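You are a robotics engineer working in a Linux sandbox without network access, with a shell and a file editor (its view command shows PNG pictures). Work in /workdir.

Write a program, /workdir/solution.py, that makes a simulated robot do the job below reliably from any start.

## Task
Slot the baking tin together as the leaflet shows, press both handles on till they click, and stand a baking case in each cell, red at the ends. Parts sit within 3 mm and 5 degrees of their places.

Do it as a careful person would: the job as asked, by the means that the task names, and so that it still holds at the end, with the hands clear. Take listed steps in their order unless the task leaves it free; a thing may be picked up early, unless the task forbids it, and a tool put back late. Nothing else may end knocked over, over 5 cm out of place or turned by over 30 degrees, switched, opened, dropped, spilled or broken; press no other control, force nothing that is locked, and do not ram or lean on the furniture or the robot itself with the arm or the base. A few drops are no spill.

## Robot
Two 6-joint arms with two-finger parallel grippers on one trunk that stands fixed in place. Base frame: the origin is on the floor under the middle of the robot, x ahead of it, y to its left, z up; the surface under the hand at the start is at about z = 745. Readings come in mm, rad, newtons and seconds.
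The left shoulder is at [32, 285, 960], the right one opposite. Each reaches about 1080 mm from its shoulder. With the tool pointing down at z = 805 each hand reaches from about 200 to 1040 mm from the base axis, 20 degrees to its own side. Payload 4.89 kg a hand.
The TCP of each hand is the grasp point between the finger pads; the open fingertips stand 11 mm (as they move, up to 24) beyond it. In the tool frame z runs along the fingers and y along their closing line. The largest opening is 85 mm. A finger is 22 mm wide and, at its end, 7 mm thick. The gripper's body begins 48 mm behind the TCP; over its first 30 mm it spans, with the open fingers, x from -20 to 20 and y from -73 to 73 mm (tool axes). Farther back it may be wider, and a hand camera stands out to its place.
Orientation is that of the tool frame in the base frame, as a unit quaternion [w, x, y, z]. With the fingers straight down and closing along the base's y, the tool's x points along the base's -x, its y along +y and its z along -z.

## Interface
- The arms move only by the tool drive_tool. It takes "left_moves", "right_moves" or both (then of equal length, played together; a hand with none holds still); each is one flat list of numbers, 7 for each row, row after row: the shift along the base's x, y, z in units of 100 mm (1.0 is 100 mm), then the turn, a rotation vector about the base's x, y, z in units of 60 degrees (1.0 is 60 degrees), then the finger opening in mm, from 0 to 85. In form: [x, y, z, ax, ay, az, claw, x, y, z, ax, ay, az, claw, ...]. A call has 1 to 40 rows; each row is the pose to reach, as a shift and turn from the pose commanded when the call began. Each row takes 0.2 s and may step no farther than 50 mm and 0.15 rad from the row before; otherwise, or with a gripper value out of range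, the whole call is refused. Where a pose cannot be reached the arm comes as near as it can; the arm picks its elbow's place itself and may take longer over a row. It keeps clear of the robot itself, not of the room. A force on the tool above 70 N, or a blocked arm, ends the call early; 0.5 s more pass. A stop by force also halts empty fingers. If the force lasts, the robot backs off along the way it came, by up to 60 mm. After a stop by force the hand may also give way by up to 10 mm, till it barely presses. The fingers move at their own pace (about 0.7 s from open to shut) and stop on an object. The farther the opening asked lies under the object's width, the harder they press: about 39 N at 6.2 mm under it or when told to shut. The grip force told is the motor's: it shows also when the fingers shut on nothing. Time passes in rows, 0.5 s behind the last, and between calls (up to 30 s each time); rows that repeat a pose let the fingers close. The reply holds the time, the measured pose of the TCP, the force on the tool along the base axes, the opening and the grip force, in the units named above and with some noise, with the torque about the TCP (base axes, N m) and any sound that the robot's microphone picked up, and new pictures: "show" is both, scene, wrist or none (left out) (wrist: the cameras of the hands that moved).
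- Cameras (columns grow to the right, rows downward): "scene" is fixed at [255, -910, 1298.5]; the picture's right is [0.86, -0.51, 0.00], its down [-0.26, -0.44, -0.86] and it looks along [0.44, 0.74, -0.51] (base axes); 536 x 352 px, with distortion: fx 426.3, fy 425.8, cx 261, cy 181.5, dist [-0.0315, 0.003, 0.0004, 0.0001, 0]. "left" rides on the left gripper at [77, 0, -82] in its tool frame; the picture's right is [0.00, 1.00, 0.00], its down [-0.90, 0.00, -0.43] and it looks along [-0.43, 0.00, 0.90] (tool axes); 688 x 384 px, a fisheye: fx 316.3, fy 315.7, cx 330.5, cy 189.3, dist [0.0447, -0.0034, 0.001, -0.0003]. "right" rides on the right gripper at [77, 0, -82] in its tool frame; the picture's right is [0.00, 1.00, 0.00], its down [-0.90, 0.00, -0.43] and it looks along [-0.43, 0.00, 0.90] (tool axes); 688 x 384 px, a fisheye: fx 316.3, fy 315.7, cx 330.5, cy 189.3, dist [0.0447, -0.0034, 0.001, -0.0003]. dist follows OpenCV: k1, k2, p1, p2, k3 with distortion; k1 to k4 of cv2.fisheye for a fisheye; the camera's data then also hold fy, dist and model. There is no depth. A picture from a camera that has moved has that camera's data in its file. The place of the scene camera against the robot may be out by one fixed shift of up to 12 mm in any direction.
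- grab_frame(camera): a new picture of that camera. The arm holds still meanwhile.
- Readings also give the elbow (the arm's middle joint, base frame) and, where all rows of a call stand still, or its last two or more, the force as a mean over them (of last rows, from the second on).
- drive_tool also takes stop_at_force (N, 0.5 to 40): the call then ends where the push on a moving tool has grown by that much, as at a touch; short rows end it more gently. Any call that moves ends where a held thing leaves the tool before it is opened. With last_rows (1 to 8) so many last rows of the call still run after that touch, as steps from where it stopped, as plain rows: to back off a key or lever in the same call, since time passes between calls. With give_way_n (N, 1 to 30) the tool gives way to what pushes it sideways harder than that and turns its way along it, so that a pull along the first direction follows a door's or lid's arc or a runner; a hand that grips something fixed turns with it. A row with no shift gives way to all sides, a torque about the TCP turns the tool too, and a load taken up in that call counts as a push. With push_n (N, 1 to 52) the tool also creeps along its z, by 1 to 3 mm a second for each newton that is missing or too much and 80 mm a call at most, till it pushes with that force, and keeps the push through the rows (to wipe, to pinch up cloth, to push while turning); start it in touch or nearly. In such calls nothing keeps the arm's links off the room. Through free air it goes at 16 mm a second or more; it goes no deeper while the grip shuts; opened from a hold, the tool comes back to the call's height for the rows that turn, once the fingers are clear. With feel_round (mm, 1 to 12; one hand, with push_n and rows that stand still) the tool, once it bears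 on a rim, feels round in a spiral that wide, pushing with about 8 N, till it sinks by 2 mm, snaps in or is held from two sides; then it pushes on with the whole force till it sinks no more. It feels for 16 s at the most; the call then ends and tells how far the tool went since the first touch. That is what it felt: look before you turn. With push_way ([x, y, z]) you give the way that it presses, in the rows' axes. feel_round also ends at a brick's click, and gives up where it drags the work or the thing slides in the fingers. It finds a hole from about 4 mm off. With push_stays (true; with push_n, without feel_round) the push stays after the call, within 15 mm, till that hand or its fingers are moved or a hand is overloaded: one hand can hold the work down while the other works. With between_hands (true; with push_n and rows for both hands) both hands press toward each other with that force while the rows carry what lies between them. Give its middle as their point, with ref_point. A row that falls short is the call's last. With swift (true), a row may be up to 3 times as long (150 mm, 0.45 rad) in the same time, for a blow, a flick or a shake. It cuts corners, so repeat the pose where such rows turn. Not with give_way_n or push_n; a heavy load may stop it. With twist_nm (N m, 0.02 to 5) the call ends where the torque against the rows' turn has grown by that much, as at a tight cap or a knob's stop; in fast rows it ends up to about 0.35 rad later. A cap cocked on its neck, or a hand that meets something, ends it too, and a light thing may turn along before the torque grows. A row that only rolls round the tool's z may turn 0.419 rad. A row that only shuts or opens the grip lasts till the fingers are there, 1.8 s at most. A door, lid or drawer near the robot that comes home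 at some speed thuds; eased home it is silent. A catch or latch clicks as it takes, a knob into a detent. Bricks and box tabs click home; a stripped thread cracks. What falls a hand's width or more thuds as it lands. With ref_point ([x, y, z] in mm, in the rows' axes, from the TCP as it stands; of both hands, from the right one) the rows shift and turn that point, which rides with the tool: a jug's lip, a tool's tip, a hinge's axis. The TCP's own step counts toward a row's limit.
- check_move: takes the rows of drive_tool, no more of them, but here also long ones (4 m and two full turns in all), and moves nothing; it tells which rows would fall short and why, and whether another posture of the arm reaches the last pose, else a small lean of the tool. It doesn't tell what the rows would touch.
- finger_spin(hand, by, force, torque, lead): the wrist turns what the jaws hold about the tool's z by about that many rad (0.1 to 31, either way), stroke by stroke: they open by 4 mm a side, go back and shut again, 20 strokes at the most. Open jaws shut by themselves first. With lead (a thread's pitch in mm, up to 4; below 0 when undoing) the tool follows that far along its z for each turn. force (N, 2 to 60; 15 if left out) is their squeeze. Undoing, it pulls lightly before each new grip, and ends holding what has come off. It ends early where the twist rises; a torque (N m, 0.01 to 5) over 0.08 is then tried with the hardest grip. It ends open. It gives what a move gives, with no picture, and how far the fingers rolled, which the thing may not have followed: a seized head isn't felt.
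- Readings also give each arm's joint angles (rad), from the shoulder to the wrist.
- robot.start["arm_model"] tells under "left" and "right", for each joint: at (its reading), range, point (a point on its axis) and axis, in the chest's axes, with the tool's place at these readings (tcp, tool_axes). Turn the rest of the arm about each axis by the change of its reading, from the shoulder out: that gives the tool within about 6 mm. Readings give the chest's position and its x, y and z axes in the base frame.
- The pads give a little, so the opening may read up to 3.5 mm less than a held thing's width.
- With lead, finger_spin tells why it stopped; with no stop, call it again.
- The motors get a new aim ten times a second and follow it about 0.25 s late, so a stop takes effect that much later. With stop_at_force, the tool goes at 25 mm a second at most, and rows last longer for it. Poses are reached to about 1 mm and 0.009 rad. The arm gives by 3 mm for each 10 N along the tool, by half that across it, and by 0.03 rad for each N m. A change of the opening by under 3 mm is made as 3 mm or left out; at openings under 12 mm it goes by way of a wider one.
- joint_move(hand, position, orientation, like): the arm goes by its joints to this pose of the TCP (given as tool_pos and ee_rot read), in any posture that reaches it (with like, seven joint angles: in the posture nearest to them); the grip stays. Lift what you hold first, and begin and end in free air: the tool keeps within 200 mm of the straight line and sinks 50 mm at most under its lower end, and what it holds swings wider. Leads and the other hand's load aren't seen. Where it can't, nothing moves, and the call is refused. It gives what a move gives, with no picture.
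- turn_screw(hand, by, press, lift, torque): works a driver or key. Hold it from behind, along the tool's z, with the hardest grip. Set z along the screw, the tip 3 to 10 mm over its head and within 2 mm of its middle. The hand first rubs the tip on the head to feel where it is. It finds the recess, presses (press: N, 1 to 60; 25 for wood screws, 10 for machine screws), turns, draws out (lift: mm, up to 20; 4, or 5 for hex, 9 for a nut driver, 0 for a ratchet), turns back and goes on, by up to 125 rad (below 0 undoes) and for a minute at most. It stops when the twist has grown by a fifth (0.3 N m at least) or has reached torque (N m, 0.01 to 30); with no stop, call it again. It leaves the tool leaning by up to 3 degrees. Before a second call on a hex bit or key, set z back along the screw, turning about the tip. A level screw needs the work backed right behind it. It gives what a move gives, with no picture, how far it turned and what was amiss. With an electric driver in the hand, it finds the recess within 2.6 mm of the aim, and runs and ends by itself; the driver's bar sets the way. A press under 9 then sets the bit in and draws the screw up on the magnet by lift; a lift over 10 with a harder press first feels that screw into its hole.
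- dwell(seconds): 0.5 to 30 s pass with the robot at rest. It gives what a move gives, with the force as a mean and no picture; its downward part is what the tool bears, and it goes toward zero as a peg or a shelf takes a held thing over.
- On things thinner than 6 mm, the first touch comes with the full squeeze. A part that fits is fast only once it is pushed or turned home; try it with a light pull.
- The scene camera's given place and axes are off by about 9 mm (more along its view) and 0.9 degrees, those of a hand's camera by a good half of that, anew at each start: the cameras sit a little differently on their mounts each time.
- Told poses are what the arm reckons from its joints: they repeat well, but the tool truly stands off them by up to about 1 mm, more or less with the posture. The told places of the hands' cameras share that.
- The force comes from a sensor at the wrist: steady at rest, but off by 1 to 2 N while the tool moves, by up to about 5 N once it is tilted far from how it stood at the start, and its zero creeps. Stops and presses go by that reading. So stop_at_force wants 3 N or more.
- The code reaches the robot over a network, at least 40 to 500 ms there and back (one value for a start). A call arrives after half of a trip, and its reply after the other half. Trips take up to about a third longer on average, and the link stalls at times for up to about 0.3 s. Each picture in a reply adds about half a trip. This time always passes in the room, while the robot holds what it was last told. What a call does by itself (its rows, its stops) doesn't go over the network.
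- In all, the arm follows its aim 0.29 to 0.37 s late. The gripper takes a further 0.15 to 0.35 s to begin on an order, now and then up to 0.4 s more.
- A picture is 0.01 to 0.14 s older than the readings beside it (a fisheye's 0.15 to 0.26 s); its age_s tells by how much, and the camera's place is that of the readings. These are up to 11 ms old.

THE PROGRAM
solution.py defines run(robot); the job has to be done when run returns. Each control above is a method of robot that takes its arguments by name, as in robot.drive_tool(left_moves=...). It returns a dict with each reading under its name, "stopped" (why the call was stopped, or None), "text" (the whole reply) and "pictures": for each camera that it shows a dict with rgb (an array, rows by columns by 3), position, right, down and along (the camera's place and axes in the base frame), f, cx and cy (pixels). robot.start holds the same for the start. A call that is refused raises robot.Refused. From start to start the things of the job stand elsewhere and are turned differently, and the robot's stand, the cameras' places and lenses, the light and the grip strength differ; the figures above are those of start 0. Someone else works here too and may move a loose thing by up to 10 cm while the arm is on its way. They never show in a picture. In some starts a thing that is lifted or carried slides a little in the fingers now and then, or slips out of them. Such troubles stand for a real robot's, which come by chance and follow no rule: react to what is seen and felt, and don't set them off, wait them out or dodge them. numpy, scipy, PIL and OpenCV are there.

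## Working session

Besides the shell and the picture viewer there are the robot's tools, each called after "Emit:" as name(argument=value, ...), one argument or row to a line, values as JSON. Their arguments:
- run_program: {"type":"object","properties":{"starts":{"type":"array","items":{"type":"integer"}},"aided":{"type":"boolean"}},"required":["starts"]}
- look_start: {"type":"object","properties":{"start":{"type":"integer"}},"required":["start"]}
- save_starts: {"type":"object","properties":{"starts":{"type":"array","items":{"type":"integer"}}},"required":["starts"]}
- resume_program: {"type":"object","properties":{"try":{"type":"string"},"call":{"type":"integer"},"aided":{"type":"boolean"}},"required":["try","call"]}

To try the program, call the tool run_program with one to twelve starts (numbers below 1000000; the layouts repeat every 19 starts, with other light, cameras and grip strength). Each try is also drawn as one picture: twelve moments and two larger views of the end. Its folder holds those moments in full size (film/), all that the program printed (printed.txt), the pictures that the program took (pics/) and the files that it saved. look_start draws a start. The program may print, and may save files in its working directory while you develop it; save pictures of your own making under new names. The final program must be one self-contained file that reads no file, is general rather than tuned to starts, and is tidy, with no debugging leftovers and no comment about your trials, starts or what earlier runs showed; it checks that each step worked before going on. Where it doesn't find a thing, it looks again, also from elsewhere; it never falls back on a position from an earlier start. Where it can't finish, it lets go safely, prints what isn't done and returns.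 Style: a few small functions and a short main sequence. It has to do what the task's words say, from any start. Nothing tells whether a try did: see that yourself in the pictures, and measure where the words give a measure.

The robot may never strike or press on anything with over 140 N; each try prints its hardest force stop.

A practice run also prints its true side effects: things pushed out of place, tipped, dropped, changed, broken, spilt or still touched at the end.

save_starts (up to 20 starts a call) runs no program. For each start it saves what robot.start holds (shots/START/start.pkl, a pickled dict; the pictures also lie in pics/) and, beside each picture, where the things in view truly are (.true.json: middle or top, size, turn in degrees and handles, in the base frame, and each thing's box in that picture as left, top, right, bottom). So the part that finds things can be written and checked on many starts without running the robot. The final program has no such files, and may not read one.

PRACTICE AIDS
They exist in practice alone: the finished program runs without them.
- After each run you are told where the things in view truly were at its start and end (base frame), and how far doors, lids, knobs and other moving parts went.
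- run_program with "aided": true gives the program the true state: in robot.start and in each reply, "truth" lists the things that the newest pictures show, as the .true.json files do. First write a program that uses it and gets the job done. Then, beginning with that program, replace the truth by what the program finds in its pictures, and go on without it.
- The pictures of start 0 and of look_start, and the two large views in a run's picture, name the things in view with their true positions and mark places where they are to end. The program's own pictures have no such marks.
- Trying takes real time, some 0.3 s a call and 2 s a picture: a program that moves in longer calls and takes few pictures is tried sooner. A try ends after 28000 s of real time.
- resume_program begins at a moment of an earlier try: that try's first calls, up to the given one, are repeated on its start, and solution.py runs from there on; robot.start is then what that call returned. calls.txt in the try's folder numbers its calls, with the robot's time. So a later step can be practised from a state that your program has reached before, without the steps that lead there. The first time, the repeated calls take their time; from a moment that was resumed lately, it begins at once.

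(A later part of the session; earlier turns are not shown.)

Emit:
run_program(
  starts=[58,61,69,74],
  aided=true,
)

```text
start 58: the program ran to its end; ended at 1349 s after 574 calls; force stops 0; side effects: none; picture: runs/021_start58/film.png
truly, at the start (base frame, mm): tin base middle [563.0, -4.0, 773.0], turned 180.0 degrees; long tin wall middle [594.0, 292.0, 777.0], turned -93.0 degrees; long tin wall middle [672.0, 288.0, 777.0], turned -93.0 degrees; short tin wall middle [400.0, 302.0, 777.0], turned -93.0 degrees; short tin wall middle [478.0, 298.0, 777.0], turned -93.0 degrees; long divider middle [633.0, 290.0, 777.0], turned -93.0 degrees; short divider middle [439.0, 300.0, 777.0], turned -93.0 degrees; short divider middle [516.0, 296.0, 777.0], turned -93.0 degrees; short divider middle [555.0, 294.0, 777.0], turned -93.0 degrees; red baking case middle [410.0, -189.0, 783.0], turned 80.0 degrees; red baking case middle [493.0, -305.0, 783.0], turned -90.0 degrees; cream baking case middle [401.0, -278.0, 783.0], turned -127.0 degrees; cream baking case middle [493.0, -195.0, 783.0], turned -175.0 degrees; cream baking case middle [493.0, -390.0, 783.0], turned -90.0 degrees; cream baking case middle [590.0, -235.0, 783.0], turned -91.0 degrees; red baking case middle [415.0, -390.0, 783.0], turned -93.0 degrees
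truly, at the end (base frame, mm): tin base middle [563.0, -4.0, 773.0], turned 180.0 degrees; long tin wall middle [564.0, 57.0, 771.0], turned 180.0 degrees; long tin wall middle [563.0, -66.0, 771.0], turned 180.0 degrees; short tin wall middle [444.0, -3.0, 771.0], turned -90.0 degrees; short tin wall middle [684.0, -4.0, 771.0], turned -90.0 degrees; long divider middle [563.0, -4.0, 771.0], turned 180.0 degrees; short divider middle [505.0, -4.0, 771.0], turned -90.0 degrees; short divider middle [564.0, -4.0, 771.0], turned -90.0 degrees; short divider middle [622.0, -5.0, 771.0], turned -90.0 degrees; red baking case middle [476.0, -36.0, 777.0], turned 89.0 degrees; red baking case middle [651.0, 27.0, 777.0], turned -90.0 degrees; cream baking case middle [593.0, 27.0, 777.0], turned -90.0 degrees; cream baking case middle [592.0, -36.0, 777.0], turned 180.0 degrees; cream baking case middle [535.0, -35.0, 777.0], turned -90.0 degrees; cream baking case middle [535.0, 27.0, 777.0], turned -90.0 degrees; red baking case middle [650.0, -37.0, 777.0], turned -91.0 degrees
the handle had to be slid clear
the handle had to be slid clear
the cream baking case had to be slid clear
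the red baking case had to be slid clear
The tin is assembled and filled.
calls 574 real 2022 cpu 183

start 61: the program ran to its end; ended at 2113 s after 747 calls; force stops 0; side effects: none; picture: runs/021_start61/film.png
truly, at the start (base frame, mm): tin base middle [667.0, -9.0, 773.0], turned -100.0 degrees; long tin wall middle [694.0, 295.0, 777.0], turned -90.0 degrees; long tin wall middle [772.0, 295.0, 777.0], turned -90.0 degrees; short tin wall middle [499.0, 295.0, 777.0], turned -90.0 degrees; short tin wall middle [577.0, 295.0, 777.0], turned -90.0 degrees; long divider middle [733.0, 295.0, 777.0], turned -90.0 degrees; short divider middle [538.0, 295.0, 777.0], turned -90.0 degrees; short divider middle [616.0, 295.0, 777.0], turned -90.0 degrees; short divider middle [655.0, 295.0, 777.0], turned -90.0 degrees; red baking case middle [507.0, -165.0, 780.0], turned -113.0 degrees; red baking case middle [600.0, -300.0, 783.0], turned 125.0 degrees; cream baking case middle [495.0, -311.0, 783.0], turned 110.0 degrees; cream baking case middle [593.0, -220.0, 783.0], turned -93.0 degrees; cream baking case middle [593.0, -390.0, 783.0], turned -90.0 degrees; cream baking case middle [677.0, -235.0, 783.0], turned -87.0 degrees; red baking case middle [515.0, -390.0, 783.0], turned -93.0 degrees
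truly, at the end (base frame, mm): tin base middle [667.0, -9.0, 773.0], turned -100.0 degrees; long tin wall middle [728.0, -19.0, 771.0], turned -100.0 degrees; long tin wall middle [605.0, 2.0, 771.0], turned -100.0 degrees; short tin wall middle [686.0, 110.0, 771.0], turned 170.0 degrees; short tin wall middle [647.0, -127.0, 771.0], turned 170.0 degrees; long divider middle [667.0, -9.0, 771.0], turned -99.0 degrees; short divider middle [676.0, 48.0, 771.0], turned -10.0 degrees; short divider middle [667.0, -9.0, 771.0], turned 170.0 degrees; short divider middle [657.0, -66.0, 771.0], turned -10.0 degrees; red baking case middle [650.0, 83.0, 777.0], turned -10.0 degrees; red baking case middle [621.0, -89.0, 777.0], turned 171.0 degrees; cream baking case middle [640.0, 26.0, 777.0], turned 170.0 degrees; cream baking case middle [631.0, -32.0, 777.0], turned -10.0 degrees; cream baking case middle [694.0, -43.0, 777.0], turned -10.0 degrees; cream baking case middle [703.0, 15.0, 777.0], turned -9.0 degrees; red baking case middle [683.0, -100.0, 777.0], turned -9.0 degrees
the long wall slipped out of the fingers
the long wall does not find its groove
the left hand cannot reach [845. 245. 837.]
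the fingers missed the long wall
the long wall had to be slid clear
something is in the way of the fingers at the long wall
something is in the way of the fingers at the long wall
the long wall had to be slid clear
something is in the way of the fingers at the long wall
something is in the way of the fingers at the long wall
the long wall had to be slid clear
the handle had to be slid clear
the handle had to be slid clear
the cream baking case had to be slid clear
the red baking case had to be slid clear
The tin is assembled and filled.
calls 747 real 2797 cpu 334

start 69: the program ran to its end; ended at 1430 s after 570 calls; force stops 0; side effects: none; picture: runs/021_start69/film.png
truly, at the start (base frame, mm): tin base middle [635.0, 47.0, 773.0], turned -84.0 degrees; long tin wall middle [695.0, 357.0, 777.0], turned -86.0 degrees; long tin wall middle [773.0, 363.0, 777.0], turned -86.0 degrees; short tin wall middle [501.0, 342.0, 777.0], turned -86.0 degrees; short tin wall middle [578.0, 348.0, 777.0], turned -86.0 degrees; long divider middle [734.0, 360.0, 777.0], turned -86.0 degrees; short divider middle [540.0, 345.0, 777.0], turned -86.0 degrees; short divider middle [617.0, 351.0, 777.0], turned -86.0 degrees; short divider middle [656.0, 354.0, 777.0], turned -86.0 degrees; red baking case middle [515.0, -170.0, 783.0], turned -93.0 degrees; red baking case middle [576.0, -252.0, 783.0], turned 180.0 degrees; cream baking case middle [515.0, -255.0, 783.0], turned -87.0 degrees; cream baking case middle [603.0, -143.0, 783.0], turned -113.0 degrees; cream baking case middle [608.0, -326.0, 783.0], turned -172.0 degrees; cream baking case middle [677.0, -185.0, 783.0], turned -87.0 degrees; red baking case middle [532.0, -351.0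, 783.0], turned -176.0 degrees
truly, at the end (base frame, mm): tin base middle [635.0, 47.0, 773.0], turned -84.0 degrees; long tin wall middle [696.0, 53.0, 771.0], turned -84.0 degrees; long tin wall middle [573.0, 41.0, 771.0], turned -84.0 degrees; short tin wall middle [647.0, -72.0, 771.0], turned 6.0 degrees; short tin wall middle [622.0, 167.0, 771.0], turned 6.0 degrees; long divider middle [635.0, 47.0, 771.0], turned -84.0 degrees; short divider middle [629.0, 105.0, 771.0], turned 6.0 degrees; short divider middle [635.0, 47.0, 771.0], turned 6.0 degrees; short divider middle [640.0, -10.0, 771.0], turned 6.0 degrees; red baking case middle [658.0, 136.0, 777.0], turned -174.0 degrees; red baking case middle [675.0, -37.0, 777.0], turned 96.0 degrees; cream baking case middle [669.0, 22.0, 777.0], turned -175.0 degrees; cream baking case middle [664.0, 80.0, 777.0], turned -174.0 degrees; cream baking case middle [601.0, 73.0, 777.0], turned 96.0 degrees; cream baking case middle [606.0, 16.0, 777.0], turned -175.0 degrees; red baking case middle [612.0, -43.0, 777.0], turned 95.0 degrees
the handle had to be slid clear
the handle had to be slid clear
the cream baking case had to be slid clear
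the red baking case had to be slid clear
The tin is assembled and filled.
calls 570 real 2071 cpu 201

start 74: the program ran to its end; ended at 1467 s after 603 calls; force stops 0; side effects: none; picture: runs/021_start74/film.png
truly, at the start (base frame, mm): tin base middle [533.0, -7.0, 773.0], turned 174.0 degrees; long tin wall middle [593.0, 280.0, 777.0], turned -95.0 degrees; long tin wall middle [671.0, 273.0, 777.0], turned -95.0 degrees; short tin wall middle [399.0, 299.0, 777.0], turned -95.0 degrees; short tin wall middle [477.0, 291.0, 777.0], turned -95.0 degrees; long divider middle [632.0, 277.0, 777.0], turned -95.0 degrees; short divider middle [438.0, 295.0, 777.0], turned -95.0 degrees; short divider middle [516.0, 288.0, 777.0], turned -95.0 degrees; short divider middle [554.0, 284.0, 777.0], turned -95.0 degrees; red baking case middle [415.0, -220.0, 783.0], turned -93.0 degrees; red baking case middle [493.0, -305.0, 783.0], turned -90.0 degrees; cream baking case middle [401.0, -291.0, 783.0], turned -135.0 degrees; cream baking case middle [493.0, -220.0, 783.0], turned -93.0 degrees; cream baking case middle [493.0, -390.0, 783.0], turned -90.0 degrees; cream baking case middle [597.0, -181.0, 783.0], turned 83.0 degrees; red baking case middle [400.0, -392.0, 783.0], turned -102.0 degrees
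truly, at the end (base frame, mm): tin base middle [533.0, -7.0, 773.0], turned 174.0 degrees; long tin wall middle [540.0, 54.0, 771.0], turned 174.0 degrees; long tin wall middle [527.0, -69.0, 771.0], turned 174.0 degrees; short tin wall middle [414.0, 6.0, 771.0], turned -96.0 degrees; long divider middle [533.0, -7.0, 771.0], turned 174.0 degrees; short divider middle [591.0, -14.0, 771.0], turned -96.0 degrees; short divider middle [533.0, -7.0, 771.0], turned -96.0 degrees; short divider middle [476.0, -1.0, 771.0], turned -96.0 degrees; red baking case middle [451.0, 34.0, 777.0], turned -96.0 degrees; red baking case middle [442.0, -29.0, 777.0], turned -96.0 degrees; cream baking case middle [559.0, -42.0, 777.0], turned -97.0 degrees; cream baking case middle [501.0, -36.0, 777.0], turned -96.0 degrees; cream baking case middle [507.0, 27.0, 777.0], turned -96.0 degrees; cream baking case middle [565.0, 21.0, 777.0], turned 84.0 degrees; red baking case middle [616.0, -49.0, 777.0], turned -96.0 degrees; red baking case middle [624.0, 15.0, 777.0], turned -96.0 degrees
the short divider does not go into its place
the handle had to be slid clear
the cream baking case had to be slid clear
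the red baking case had to be slid clear
The tin is assembled and filled.
calls 603 real 2147 cpu 192
```

```bash
cd /workdir; ls; cat build.sh; wc -l src/*.py
```

```text
ba.py
basic.py
build.sh
dev.py
devtail.py
geo.py
main1.py
montage.py
pics
runs
shots
solution.py
src
start0
tmp
#!/bin/bash
# build.sh [final]
cd /workdir
python3 - "$1" <<'P'
import glob,sys,re
s="\n\n".join(open(f).read().rstrip("\n")+"\n" for f in sorted(glob.glob("src/*.py")))
if sys.argv[1]!="final": s+=open("devtail.py").read()
else: s=re.sub(r"^ *note\(.*\n","",s,flags=re.M)
open("solution.py","w").write(s); compile(s,"solution.py","exec"); print(len(s.splitlines()),"lines")
P
   74 src/a_head.py
  170 src/b_models.py
  208 src/c_vision.py
  144 src/c_vision2.py
  171 src/d_hands.py
  235 src/e_bench.py
  420 src/f_task.py
 1422 total
```

```bash
cd /workdir; cat src/f_task.py
```

```text
# ---------------------------------------------------------------- taking parts

UNUSABLE = 1000
FLIP = shift(z=PLATE_HEIGHT) @ turn("x", 180)    # stands a plate on its head


@dataclass
class Grasp:
    tool: np.ndarray    # in the part's frame
    width: float
    opening: float
    way: str    # "top": as it is put in; "side": to be handed over; "rim": to be laid flat
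    cost: float = 0.0
    overshoot: float = 0.0    # how much farther the fingers go if they do not meet what the part lies on


def grasp_at(tips, width, margin, *more):
    """The two ways round in which the fingers close with their tips at that pose."""
    return [Grasp(tips @ roll @ shift(z=-fingertip(width)), width, width + margin, *more)
            for roll in (np.eye(4), turn("z", 180))]


def top_offsets(model):
    """Where along a plate the fingers have room when it is put in."""
    return {SHORT_DIVIDER: (-31, 31), SHORT_WALL: (0, -31, 31)}.get(model, (0, -22, 22, -44, 44))


def top_grasps(model):
    """The ways to hold a part from its top, as it is put in."""
    if model in CASES:
        ways = [(shift(z=CASE_HEIGHT - depth), CASE_WIDTH, margin, cost)
                for depth, margin, cost in ((10.5, 10, 0), (5, 6, 22))]
    elif model is HANDLE:
        ways = [(shift(z=BAR[2] + 0.8), GRIP[1], 10, 0)]
    else:
        ways = [(shift(x, 0, PLATE_HEIGHT - 20), 3.0, 18, abs(x) / 10) for x in top_offsets(model)]
    return [grasp for tips, width, margin, cost in ways for twin in twins(model)
            for grasp in grasp_at(twin @ tips @ DOWN, width, margin, "top", cost)]


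def edge_grasps(model, pose, aside):
    """The ways to pinch a lying plate by its edges, with the fingers upright or leaning with the plate."""
    end, slope, grasps = model.boxes[0, 1, 0] - 11, np.arcsin(abs(pose[2, 2])), []
    lying = max(twins(model), key=lambda twin: (pose @ twin)[2, 1])
    for x, righted in grid(np.linspace(-end, end, 17), (1, 0.25)) if (pose @ lying)[2, 1] > 0.7 else ():
        if max(abs(x - offset) for offset in top_offsets(model)) > 49:
            tips, askew = pose @ lying @ shift(x, -0.8, PLATE_HEIGHT / 2) @ aside, righted * slope
            tips = nudged(tips, np.r_[0, 0, -np.sin(askew) * PLATE_HEIGHT / 2, -righted * swing_of(tips)])
            width = PLATE_HEIGHT * np.cos(askew) + 3 * np.sin(askew)
            grasps += grasp_at(inv(pose) @ tips, width, 7, "side", 20 + 60 * askew + abs(x) / 5 - righted, 6)
    return grasps


def rim_grasps(model, pose):
    """The ways to pull a leaning plate out by whichever of its long edges is uppermost."""
    end, upper = model.boxes[0, 1, 0] - 9, np.eye(4) if pose[2, 2] > 0 else FLIP
    return [grasp for x, depth in grid(np.linspace(-end, end, 9), (10, 18))
            for grasp in grasp_at(upper @ shift(x, 0, PLATE_HEIGHT - depth) @ DOWN, 3.0, 11, "rim", 60 - depth + abs(x) / 10)]


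def side_grasps(model, pose):
    """The ways to take a part that has fallen over."""
    aside = turn("x", -90) @ DOWN
    if model in PLATES:
        return edge_grasps(model, pose, aside) + rim_grasps(model, pose)
    if model is HANDLE:
        ways = [(shift(x, -4.5, 4) @ aside, BAR[2], 20) for x in (-56, 56)]
    else:
        ways = [(shift(z=z) @ turn("x", -angle) @ shift(y=-11) @ aside @ ACROSS, CASE_FOOT + (z + 11) / 7, 20 + z / 3 + angle / 5)
                for z, angle in ((12, 0), (26, 0), (40, 0), (12, 50))]
    return [grasp for tips, width, cost in ways for twin in twins(model)
            for grasp in grasp_at(twin @ tips, width, 10, "side", cost)]


def hand_boxes(gap):
    """Blocks that cover the fingers, the gripper's body and the camera."""
    return np.concatenate([gripper_boxes(gap), [[(-40, -40, -240), (40, 40, -78)], [(0, -25, -120), (105, 25, -65)]]])


def room(pose, grasp, points):
    """How far the hand keeps from the nearest of the points, open or shut; its very tips may touch them."""
    boxes = np.concatenate([np.minimum(hand_boxes(gap), (np.inf, np.inf, fingertip(gap) - 2.5))
                            for gap in (grasp.opening, grasp.width)])
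    local = carry(inv(pose @ grasp.tool), points)
    local = local[((local > boxes.min((0, 1)) - 30) & (local < boxes.max((0, 1)) + 30)).all(1)]
    return (abs(local[:, None] - boxes.mean(1)) - np.ptp(boxes, axis=1) / 2).max(2).min(initial=30)


def awkwardness(pose, grasp, points, failed=()):
    """Low for a new grasp from above with the camera towards the robot and room round the fingers."""
    tool = pose @ grasp.tool
    tilt, yaw, space = np.degrees(norm(swing_of(tool))), abs(yaw_of(tool)), room(pose, grasp, points)
    repeats = sum(norm(tool[:3, 3] - other[:3, 3]) < 12 and abs(tool[:3, 1] @ other[:3, 1]) > 0.998 for other in failed)
    return (grasp.cost + tilt + UNUSABLE * (tilt > 62) + yaw / 20 + 3 * max(yaw - 97, 0) + 30 * repeats
            + 6 * max(6 - space, 0) + 20 * np.clip(1 - space, 0, 3))


def best_grasp(bench, model, pose, place, points):
    """The easiest way to take a part that is bound for that place, as (cost, hand, grasp)."""
    choices = []
    for grasp in top_grasps(model) + ([] if bench.racked(model, pose) else side_grasps(model, pose)):
        cost = awkwardness(pose, grasp, points, bench.failed)
        for hand in bench.hands:
            placer = bench.other(hand) if grasp.way == "side" else hand
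            reach = 2 * hand.strain((pose @ grasp.tool)[:3, 3] - (0, 0, 40))
            reach += min(placer.strain((bench.pose @ place)[:3, 3]), 150)
            choices.append((cost + reach + 10 * (hand is not bench.busy), hand, grasp))
    return min(choices, key=lambda choice: choice[0])


def close_on(hand, model, pose, grasp):
    """Come down the last of the way by touch and shut the fingers on a part at that pose."""
    left = hand.feel(pose @ grasp.tool @ shift(z=grasp.overshoot), 5, 3) - grasp.overshoot
    if left > 3.5:
        raise Trouble(f"something is in the way of the fingers at the {model.name}", pose)
    hand.grip(grasp.width - 4.5 if model in CASES else 0)
    note("  grip", left, hand.gap, hand.readings[hand.side + "_gripper_force"], hand.readings[hand.side + "_contact_force"])
    if not hand.holding or abs(hand.gap - grasp.width) > 4.5:
        hand.grip(grasp.opening)
        raise Trouble(f"the fingers missed the {model.name}", pose)
    hand.load, hand.held = model, inv(grasp.tool)
    hand.held[[0, 2], 3] = (inv(hand.pose) @ pose)[[0, 2], 3]


def pick(bench, hand, model, pose, grasp):
    """Come over a part, check that it is still there, grip it and lift it."""
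    hand.claw, pose = OPEN, bench.settled(model, pose)
    above = pose @ grasp.tool @ (shift(-45, 0, -40) if model in CASES else shift(0, 25, -40))
    above[2, 3] = max(above[2, 3], bench.height(hand) - 12)
    hand.travel(above, bench.height(hand))
    again, share = refine([hand.picture()], model, pose, FLAT, [(bench.pose, bench.tin.boxes)])
    note("  pick", ps(pose), "again", ps(again), share, grasp.way, grasp.tool[:3, 3], round(yaw_of(above)))
    if share < 0.3:
        bench.loose = [seen for seen in bench.loose if bench.trail or seen[0] is not model]
        raise Trouble(f"the {model.name} is no longer there")
    tool = again @ grasp.tool
    bench.failed.append(tool)
    hand.grip(grasp.opening)
    hand.arrive(tool @ shift(z=min(tool[2, 3] - above[2, 3], -40)), above[2, 3])
    close_on(hand, model, again, grasp)
    bench.trail, bench.failed = [again], []
    hand.refuge = None if grasp.way == "top" else hand.pose
    hand.withdraw(max(bench.height(hand), hand.aim[2, 3] + 30))


def best_slide(bench, model, pose, place):
    """The level move of a part that runs into least, keeps off the table's edge and leaves it easiest to take."""
    points, (low, high) = bench.obstacles(pose), model.boxes[0]
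    solid = np.concatenate([points - (0, 0, depth) for depth in (2, 4.5, 7)]
                           + [np.minimum(points - (0, 0, 2), (np.inf, np.inf, middle(model, pose)[2]))])

    def cost(move):
        local = np.concatenate([carry(inv(shift(*way) @ pose), solid) for way in np.linspace(move / 8, move, 8)])
        hits, end = ((local > low) & (local < high)).all(1).sum(), shift(*move) @ pose
        outside = max(abs(middle(model, end)[0] - bench.rack[0, 3]) - 130, 0)
        return hits + 5 * outside + norm(move) / 10 + best_grasp(bench, model, end, place, points)[0]

    moves = [turn("z", heading(pose) + angle)[:3, 0] * far for far, angle in grid((30, 90), range(0, 360, 45))]
    return shift(*min(moves, key=cost))


def drag(bench, hand, model, pose, place):
    """Slide a part away from what crowds it, with shut fingers that press on it or reach into it."""
    move, centre = best_slide(bench, model, pose, place), middle(model, pose)
    tool = shift(*centre) @ pointing(facing(heading(pose))) @ shift(z=-fingertip(0))
    hand.claw, bench.failed = 0, []
    hand.arrive(shift(z=max(bench.height(hand) - tool[2, 3], 40)) @ tool, bench.height(hand))
    left = hand.feel(shift(z=-5) @ tool, 4, 3)
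    if left > carry(pose, model.edges[:, 0])[:, 2].max() - centre[2] + 11:
        raise Trouble(f"something is in the way of the fingers at the {model.name}", pose)
    hand.drive(hand.path(hand.aim, move @ hand.aim, 2.5), **({"push_n": 7} if left > 1.5 else {}))
    hand.aim = hand.pose
    note("  dragged", move[:2, 3], hand.pose[:3, 3], hand.readings[hand.side + "_contact_force"])
    raise Trouble(f"the {model.name} had to be slid clear", move @ pose)


def present(bench, giver):
    """Hold out a part that was taken from its side, with its top towards the other hand; gives its pose."""
    model = giver.load
    if model in PLATES:
        pose, mid = giver.pose @ giver.held, shift(z=PLATE_HEIGHT / 2)
        seeds = [pose @ mid @ turn("x", flip + roll) @ inv(mid) for flip in (0, 180) for roll in range(-30, 31, 10)]
        seen, share = fit([giver.picture()], model, seeds, FREE, (), FINE)
        note("  in hand", step_between(pose @ mid, seen @ mid) * [1, 1, 1, 57, 57, 57], share)
        giver.held = inv(giver.pose) @ seen if share > 0.45 else giver.held
    up, back = giver.held[:3, 2], np.array([0, 0, -1])
    aims = [(0, 0, 1), carry(turn("z", 25 * giver.sign), (0, -giver.sign, 0))]
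    station = shift(bench.pose[0, 3] - 40, 100 * giver.sign, bench.table + 165)
    station[:3, :3] = Rotation.align_vectors(aims, [up + back, up - back])[0].as_matrix()
    giver.travel(shift(*station[:3, 3]) @ pointing(yaw_of(station)), bench.height(giver))
    giver.arrive(station, 0)
    return giver.pose @ giver.held


def hand_over(bench, giver):
    """Pass a part that is held from its side to the other hand, which takes it from its top; gives that hand."""
    model, taker, pose = giver.load, bench.other(giver), present(bench, giver)
    points = np.concatenate([grid(*np.linspace(low - 6, high + 6, 8).T) for low, high in hand_boxes(giver.gap)])
    points = carry(giver.pose, points)
    grasp = min(top_grasps(model), key=lambda grasp: awkwardness(pose, grasp, points))
    taker.claw, views, away = OPEN, [], np.sign((pose @ grasp.tool)[:3, 1] @ giver.pose[:3, 2])
    for y in (25, 70) if model in PLATES else (-25, 45):
        taker.travel(pose @ grasp.tool @ shift(0, away * y, -85), bench.table + 220)
        views.append(taker.picture())
    free, limit = (FREE[:3], 4) if model in PLATES else (FREE, 10)
    seen, share = fit(views, model, [pose], free, [(giver.pose, hand_boxes(giver.gap))], FINE)
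    note("  handover", yaw_of(giver.pose), yaw_of(pose @ grasp.tool), grasp.tool[:3, 3], room(pose, grasp, points), step_between(pose, seen) * [1, 1, 1, 57, 57, 57], share)
    if share > 0.45 and norm(middle(model, seen) - middle(model, pose)) < limit:
        pose = seen
    taker.claw = grasp.opening
    taker.arrive(pose @ grasp.tool @ shift(z=-45), 0)
    close_on(taker, model, pose, grasp)
    bench.busy, taker.refuge = taker, None
    giver.grip(giver.gap + 14)
    return bench.use(taker)


def locate(bench, model, place):
    """The poses of some loose parts of this kind; one that got away comes first."""
    if bench.astray:
        return [bench.astray.pop()]
    for twist in (0, 25, -25) if bench.trail else ():
        if poses := bench.retrace(bench.hand_for(bench.trail[-1], place), model, twist):
            return poses
    for attempt in range(4):
        if attempt:
            kinds = PLATES[PLATES.index(model):] if model in PLATES else (HANDLE, *CASES)
            bench.loose = bench.sightings(bench.survey(), kinds) + [seen for seen in bench.loose if seen[0] not in kinds]
        while rough := [pose for kind, pose in bench.loose if kind is model]:
            if poses := bench.inspect(bench.hand_for(rough[0], place), model, rough[0]):
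                return poses
    bench.trail = [bench.pose @ place]
    if poses := bench.retrace(bench.hand_for(bench.trail[-1], place), model, 0):
        return poses
    raise Hopeless(f"no {model.name} was found")


def fetch(bench, model, place):
    """Find a loose part of this kind and take it from its top; gives the hand that holds it."""
    choices = [(*best_grasp(bench, model, pose, place, bench.obstacles(pose)), pose) for pose in locate(bench, model, place)]
    cost, hand, grasp, pose = min(choices, key=lambda choice: choice[0])
    space = room(pose, grasp, bench.obstacles(pose))
    note("  cost", cost, hand.side, space)
    bench.loose = [seen for seen in bench.loose if seen[1] is not pose]
    stuck = cost > UNUSABLE or space < -1.5 or len(bench.failed) + (space < 0.7) > 1
    if bench.racked(model, pose):
        bench.slot = bench.settled(model, upright(pose))
    elif stuck and (model in PLATES or lean(pose) > 45 or not bench.covers(pose[:3, 3])):
        drag(bench, bench.use(hand), model, pose, place)
    pick(bench, bench.use(hand), model, pose, grasp)
    if grasp.way == "rim":
        spot, side = bench.spare()
        hand.refuge = tool_at(hand, spot @ turn("x", -25 * side) @ (FLIP if hand.held[2, 2] > 0 else np.eye(4)))
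        raise Trouble(f"the {model.name} has to be laid flat first")
    return hand if grasp.way == "top" else hand_over(bench, hand)


# ---------------------------------------------------------------- putting parts in

def tool_at(hand, pose):
    """The tool's pose that has its load at that pose, with the fingers closing along the pose's y."""
    def cost(tool):
        return abs(yaw_of(tool)) + 500 * abs((inv(pose) @ tool)[0, 1]) + 10 * max(hand.stretch(shift(z=62) @ tool)[1], 0)
    return min((pose @ twin @ inv(hand.held) for twin in twins(hand.load)), key=cost)


def tilt_in(hand, goal):
    """Enter one end of a wall into its groove, bring it up to the post and swing the other end down."""
    end, dip = hand.load.boxes[0, 1, 0], 11
    slant = np.degrees(np.arcsin(dip / end))

    def tool(held, x, z, angle):
        return goal @ held @ shift(end + x, 0, PLATE_HEIGHT + z) @ turn("y", angle) @ shift(-end, 0, -dip) @ inv(held)

    held = min((hand.held @ twin for twin in twins(hand.load)), key=lambda way: hand.stretch(tool(way, 0, 0, slant))[1])
    hand.arrive(tool(held, -2.2, dip + 16, slant), hand.aim[2, 3])
    left = hand.feel(tool(held, -2.2, 0, slant), 5, 2)
    note("  dipped", left, hand.readings[hand.side + "_contact_force"])
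    if left > 4:
        raise Trouble(f"the {hand.load.name} does not find its groove")
    hand.go(tool(held, 0.8, 0, slant), tool(held, 0.8, 0, 0), pace=1.5)
    note("  level", hand.readings[hand.side + "_contact_force"], hand.readings[hand.side + "_wrist_torque"])


def work_in(hand, goal, short):
    """Try a little to either side while a divider's notches catch on those below; gives how far it stays short."""
    for x, y in ((1.5, 0), (-1.5, 0), (3, 0), (-3, 0), (0, 1), (0, -1)):
        if 13 < short < 30:
            aim = goal @ shift(x, y)
            hand.go(shift(z=short + 2) @ aim, pace=2)
            short = hand.feel(shift(z=-6) @ aim, 12, 1) - 6
            note("  worked", x, y, short)
    return short


def slot_in(hand, goal):
    """Lower a plate or a case until it stands."""
    model = hand.load
    if model in (LONG_WALL, SHORT_WALL):
        tilt_in(hand, goal)
    else:
        hand.arrive(shift(z=62 if model in PLATES else 72) @ goal, hand.aim[2, 3])
    short = hand.feel(shift(z=-4) @ goal, 6 if model in PLATES else 3, 2) - 4
    note("  lowered", short, step_between(goal, hand.pose)[:3], hand.readings[hand.side + "_contact_force"])
    if model in PLATES and 1.5 < short < 30:
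        short = hand.feel(shift(z=-8) @ goal, 16, 1) - 8
        note("  pushed", short, step_between(goal, hand.pose)[:3], hand.readings[hand.side + "_contact_force"])
    if model in (LONG_DIVIDER, SHORT_DIVIDER):
        short = work_in(hand, goal, short)
    if short > 13:
        raise Trouble(f"the {model.name} does not go into its place")


def press_on(hand, goal):
    """Set a handle on its pegs and press until it clicks, trying a little to either side if it does not."""
    hand.sounds = ""
    for x, y in ((0, 0), (1.3, 0), (-1.3, 0), (0, 1.3), (0, -1.3)):
        aim = goal @ shift(x, y)
        hand.arrive(shift(z=22) @ aim, goal[2, 3] + 22)
        for force, pace in ((6, 2), (28, 1), (12, 1), (12, 1)):
            hand.feel(shift(z=-20) @ aim, force, pace)
            note("  pressed", step_between(goal, hand.pose)[:3], hand.readings[hand.side + "_contact_force"], hand.sounds)
            if "snap" in hand.sounds:
                return
    raise Trouble("the handle does not click")


def let_go(bench, hand):
    """Take the weight off the fingers, open them and lift the hand clear; cases stand close, so there they open barely."""
    bench.trail = [hand.pose @ hand.held]
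    hand.claw, hand.load = CASE_WIDTH + 1.4 if hand.load in CASES else hand.gap + 14, None
    hand.drive([hand.pose] * 4)
    note("  let go", hand.gap, hand.readings[hand.side + "_gripper_force"])
    hand.withdraw(bench.height(hand))


def put_in(bench, hand, place):
    """Carry the load over the tin, see exactly where that stands, and put the load at its place."""
    if hand.load in CASES:
        place = shift(y=0.6 * np.sign(place[1, 3])) @ place    # room for the finger between two cases
    tool = inv(bench.pose) @ tool_at(hand, bench.pose @ place)
    bench.watch_tin(hand, shift(z=bench.height(hand) - bench.table - tool[2, 3]) @ tool @ shift(40))
    (press_on if hand.load is HANDLE else slot_in)(hand, bench.pose @ tool)
    let_go(bench, hand)


def check_seat(bench, model, place, slack):
    """Look whether a plate or a case sits at its place, to within the slack."""
    views, tin = bench.close_views(bench.busy, model, bench.pose @ place), bench.tin
    frame, _ = refine(views, tin, bench.pose, FLAT, [(bench.pose @ place, model.boxes)])
    pose, share = fit(views, model, [frame @ place], FLAT if model in CASES else UPRIGHT, [(frame, tin.boxes)], FINE)
    off = step_between(np.eye(4), inv(frame @ place) @ pose)
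    note("  seated", off * [1, 1, 1, 57, 57, 57], share, _)
    if share < (0.38 if model in CASES else 0.45):
        raise Trouble(f"the {model.name} is not seen at its place", bench.pose @ place)
    if (norm(off[:2]) > slack or abs(off[5]) > 0.07) if model in CASES else (abs(off[1]) > 2.5 or off[2] > slack):
        bench.astray = [pose] * (model in CASES)
        raise Trouble(f"the {model.name} does not sit right", pose)


# ---------------------------------------------------------------- the job

def free_hands(bench):
    """Get both hands clear; what is still held goes back to its slot, or onto the bare board of the rack."""
    hand = bench.use(bench.busy)
    hand.withdraw(bench.height(hand))
    if hand.load:
        target = hand.refuge
        if target is None:
            target = tool_at(hand, bench.slot if hand.load in PLATES else bench.spare()[0])
        hand.travel(shift(z=60) @ target, bench.height(hand))
        hand.feel(shift(z=-14) @ target, 5, 2)
        let_go(bench, hand)


def install(bench, step):
    """Put a step's part in, or only check it if it is in already, and try again as long as that goes wrong."""
    model, place = STEPS[step]
    is_in = bench.built.pop(step, None)
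    for attempt in range(12):
        note(model.name, place[:3, 3], bench.hands[0].readings["time"])
        try:
            free_hands(bench)
            if attempt or not is_in:
                put_in(bench, fetch(bench, model, place), place)
            if model is not HANDLE:
                check_seat(bench, model, place, min(2.2 + 0.15 * attempt, 2.8))
            bench.built[step], bench.trail = STEPS[step], []
            return
        except Trouble as trouble:
            print(trouble.args[0])
            note("TROUBLE", trouble.args[0], bench.busy.pose[:3, 3])
            bench.trail = (bench.trail + list(trouble.args[1:]))[-2:]
    raise Hopeless(f"the {model.name} could not be put in")


def finish(bench):
    """Let go of everything, move both hands away and tell how the job stands."""
    for _ in range(3):
        with suppress(Trouble):
            free_hands(bench)
            bench.busy.park()
            break
    missing = [model.name for step, (model, _) in enumerate(STEPS) if step not in bench.built]
    print("Not done: " + ", ".join(missing) if missing else "The tin is assembled and filled.")


def run(robot):
    bench = Bench(robot)
    try:
        bench.set_up()
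        for step in range(len(STEPS)):
            install(bench, step)
        for step, (model, _) in enumerate(STEPS):
            if model in CASES:
                install(bench, step)    # a case may have been nudged when its neighbour went in
    except (Trouble, Hopeless) as trouble:
        print(trouble.args[0])
    finally:
        finish(bench)
```

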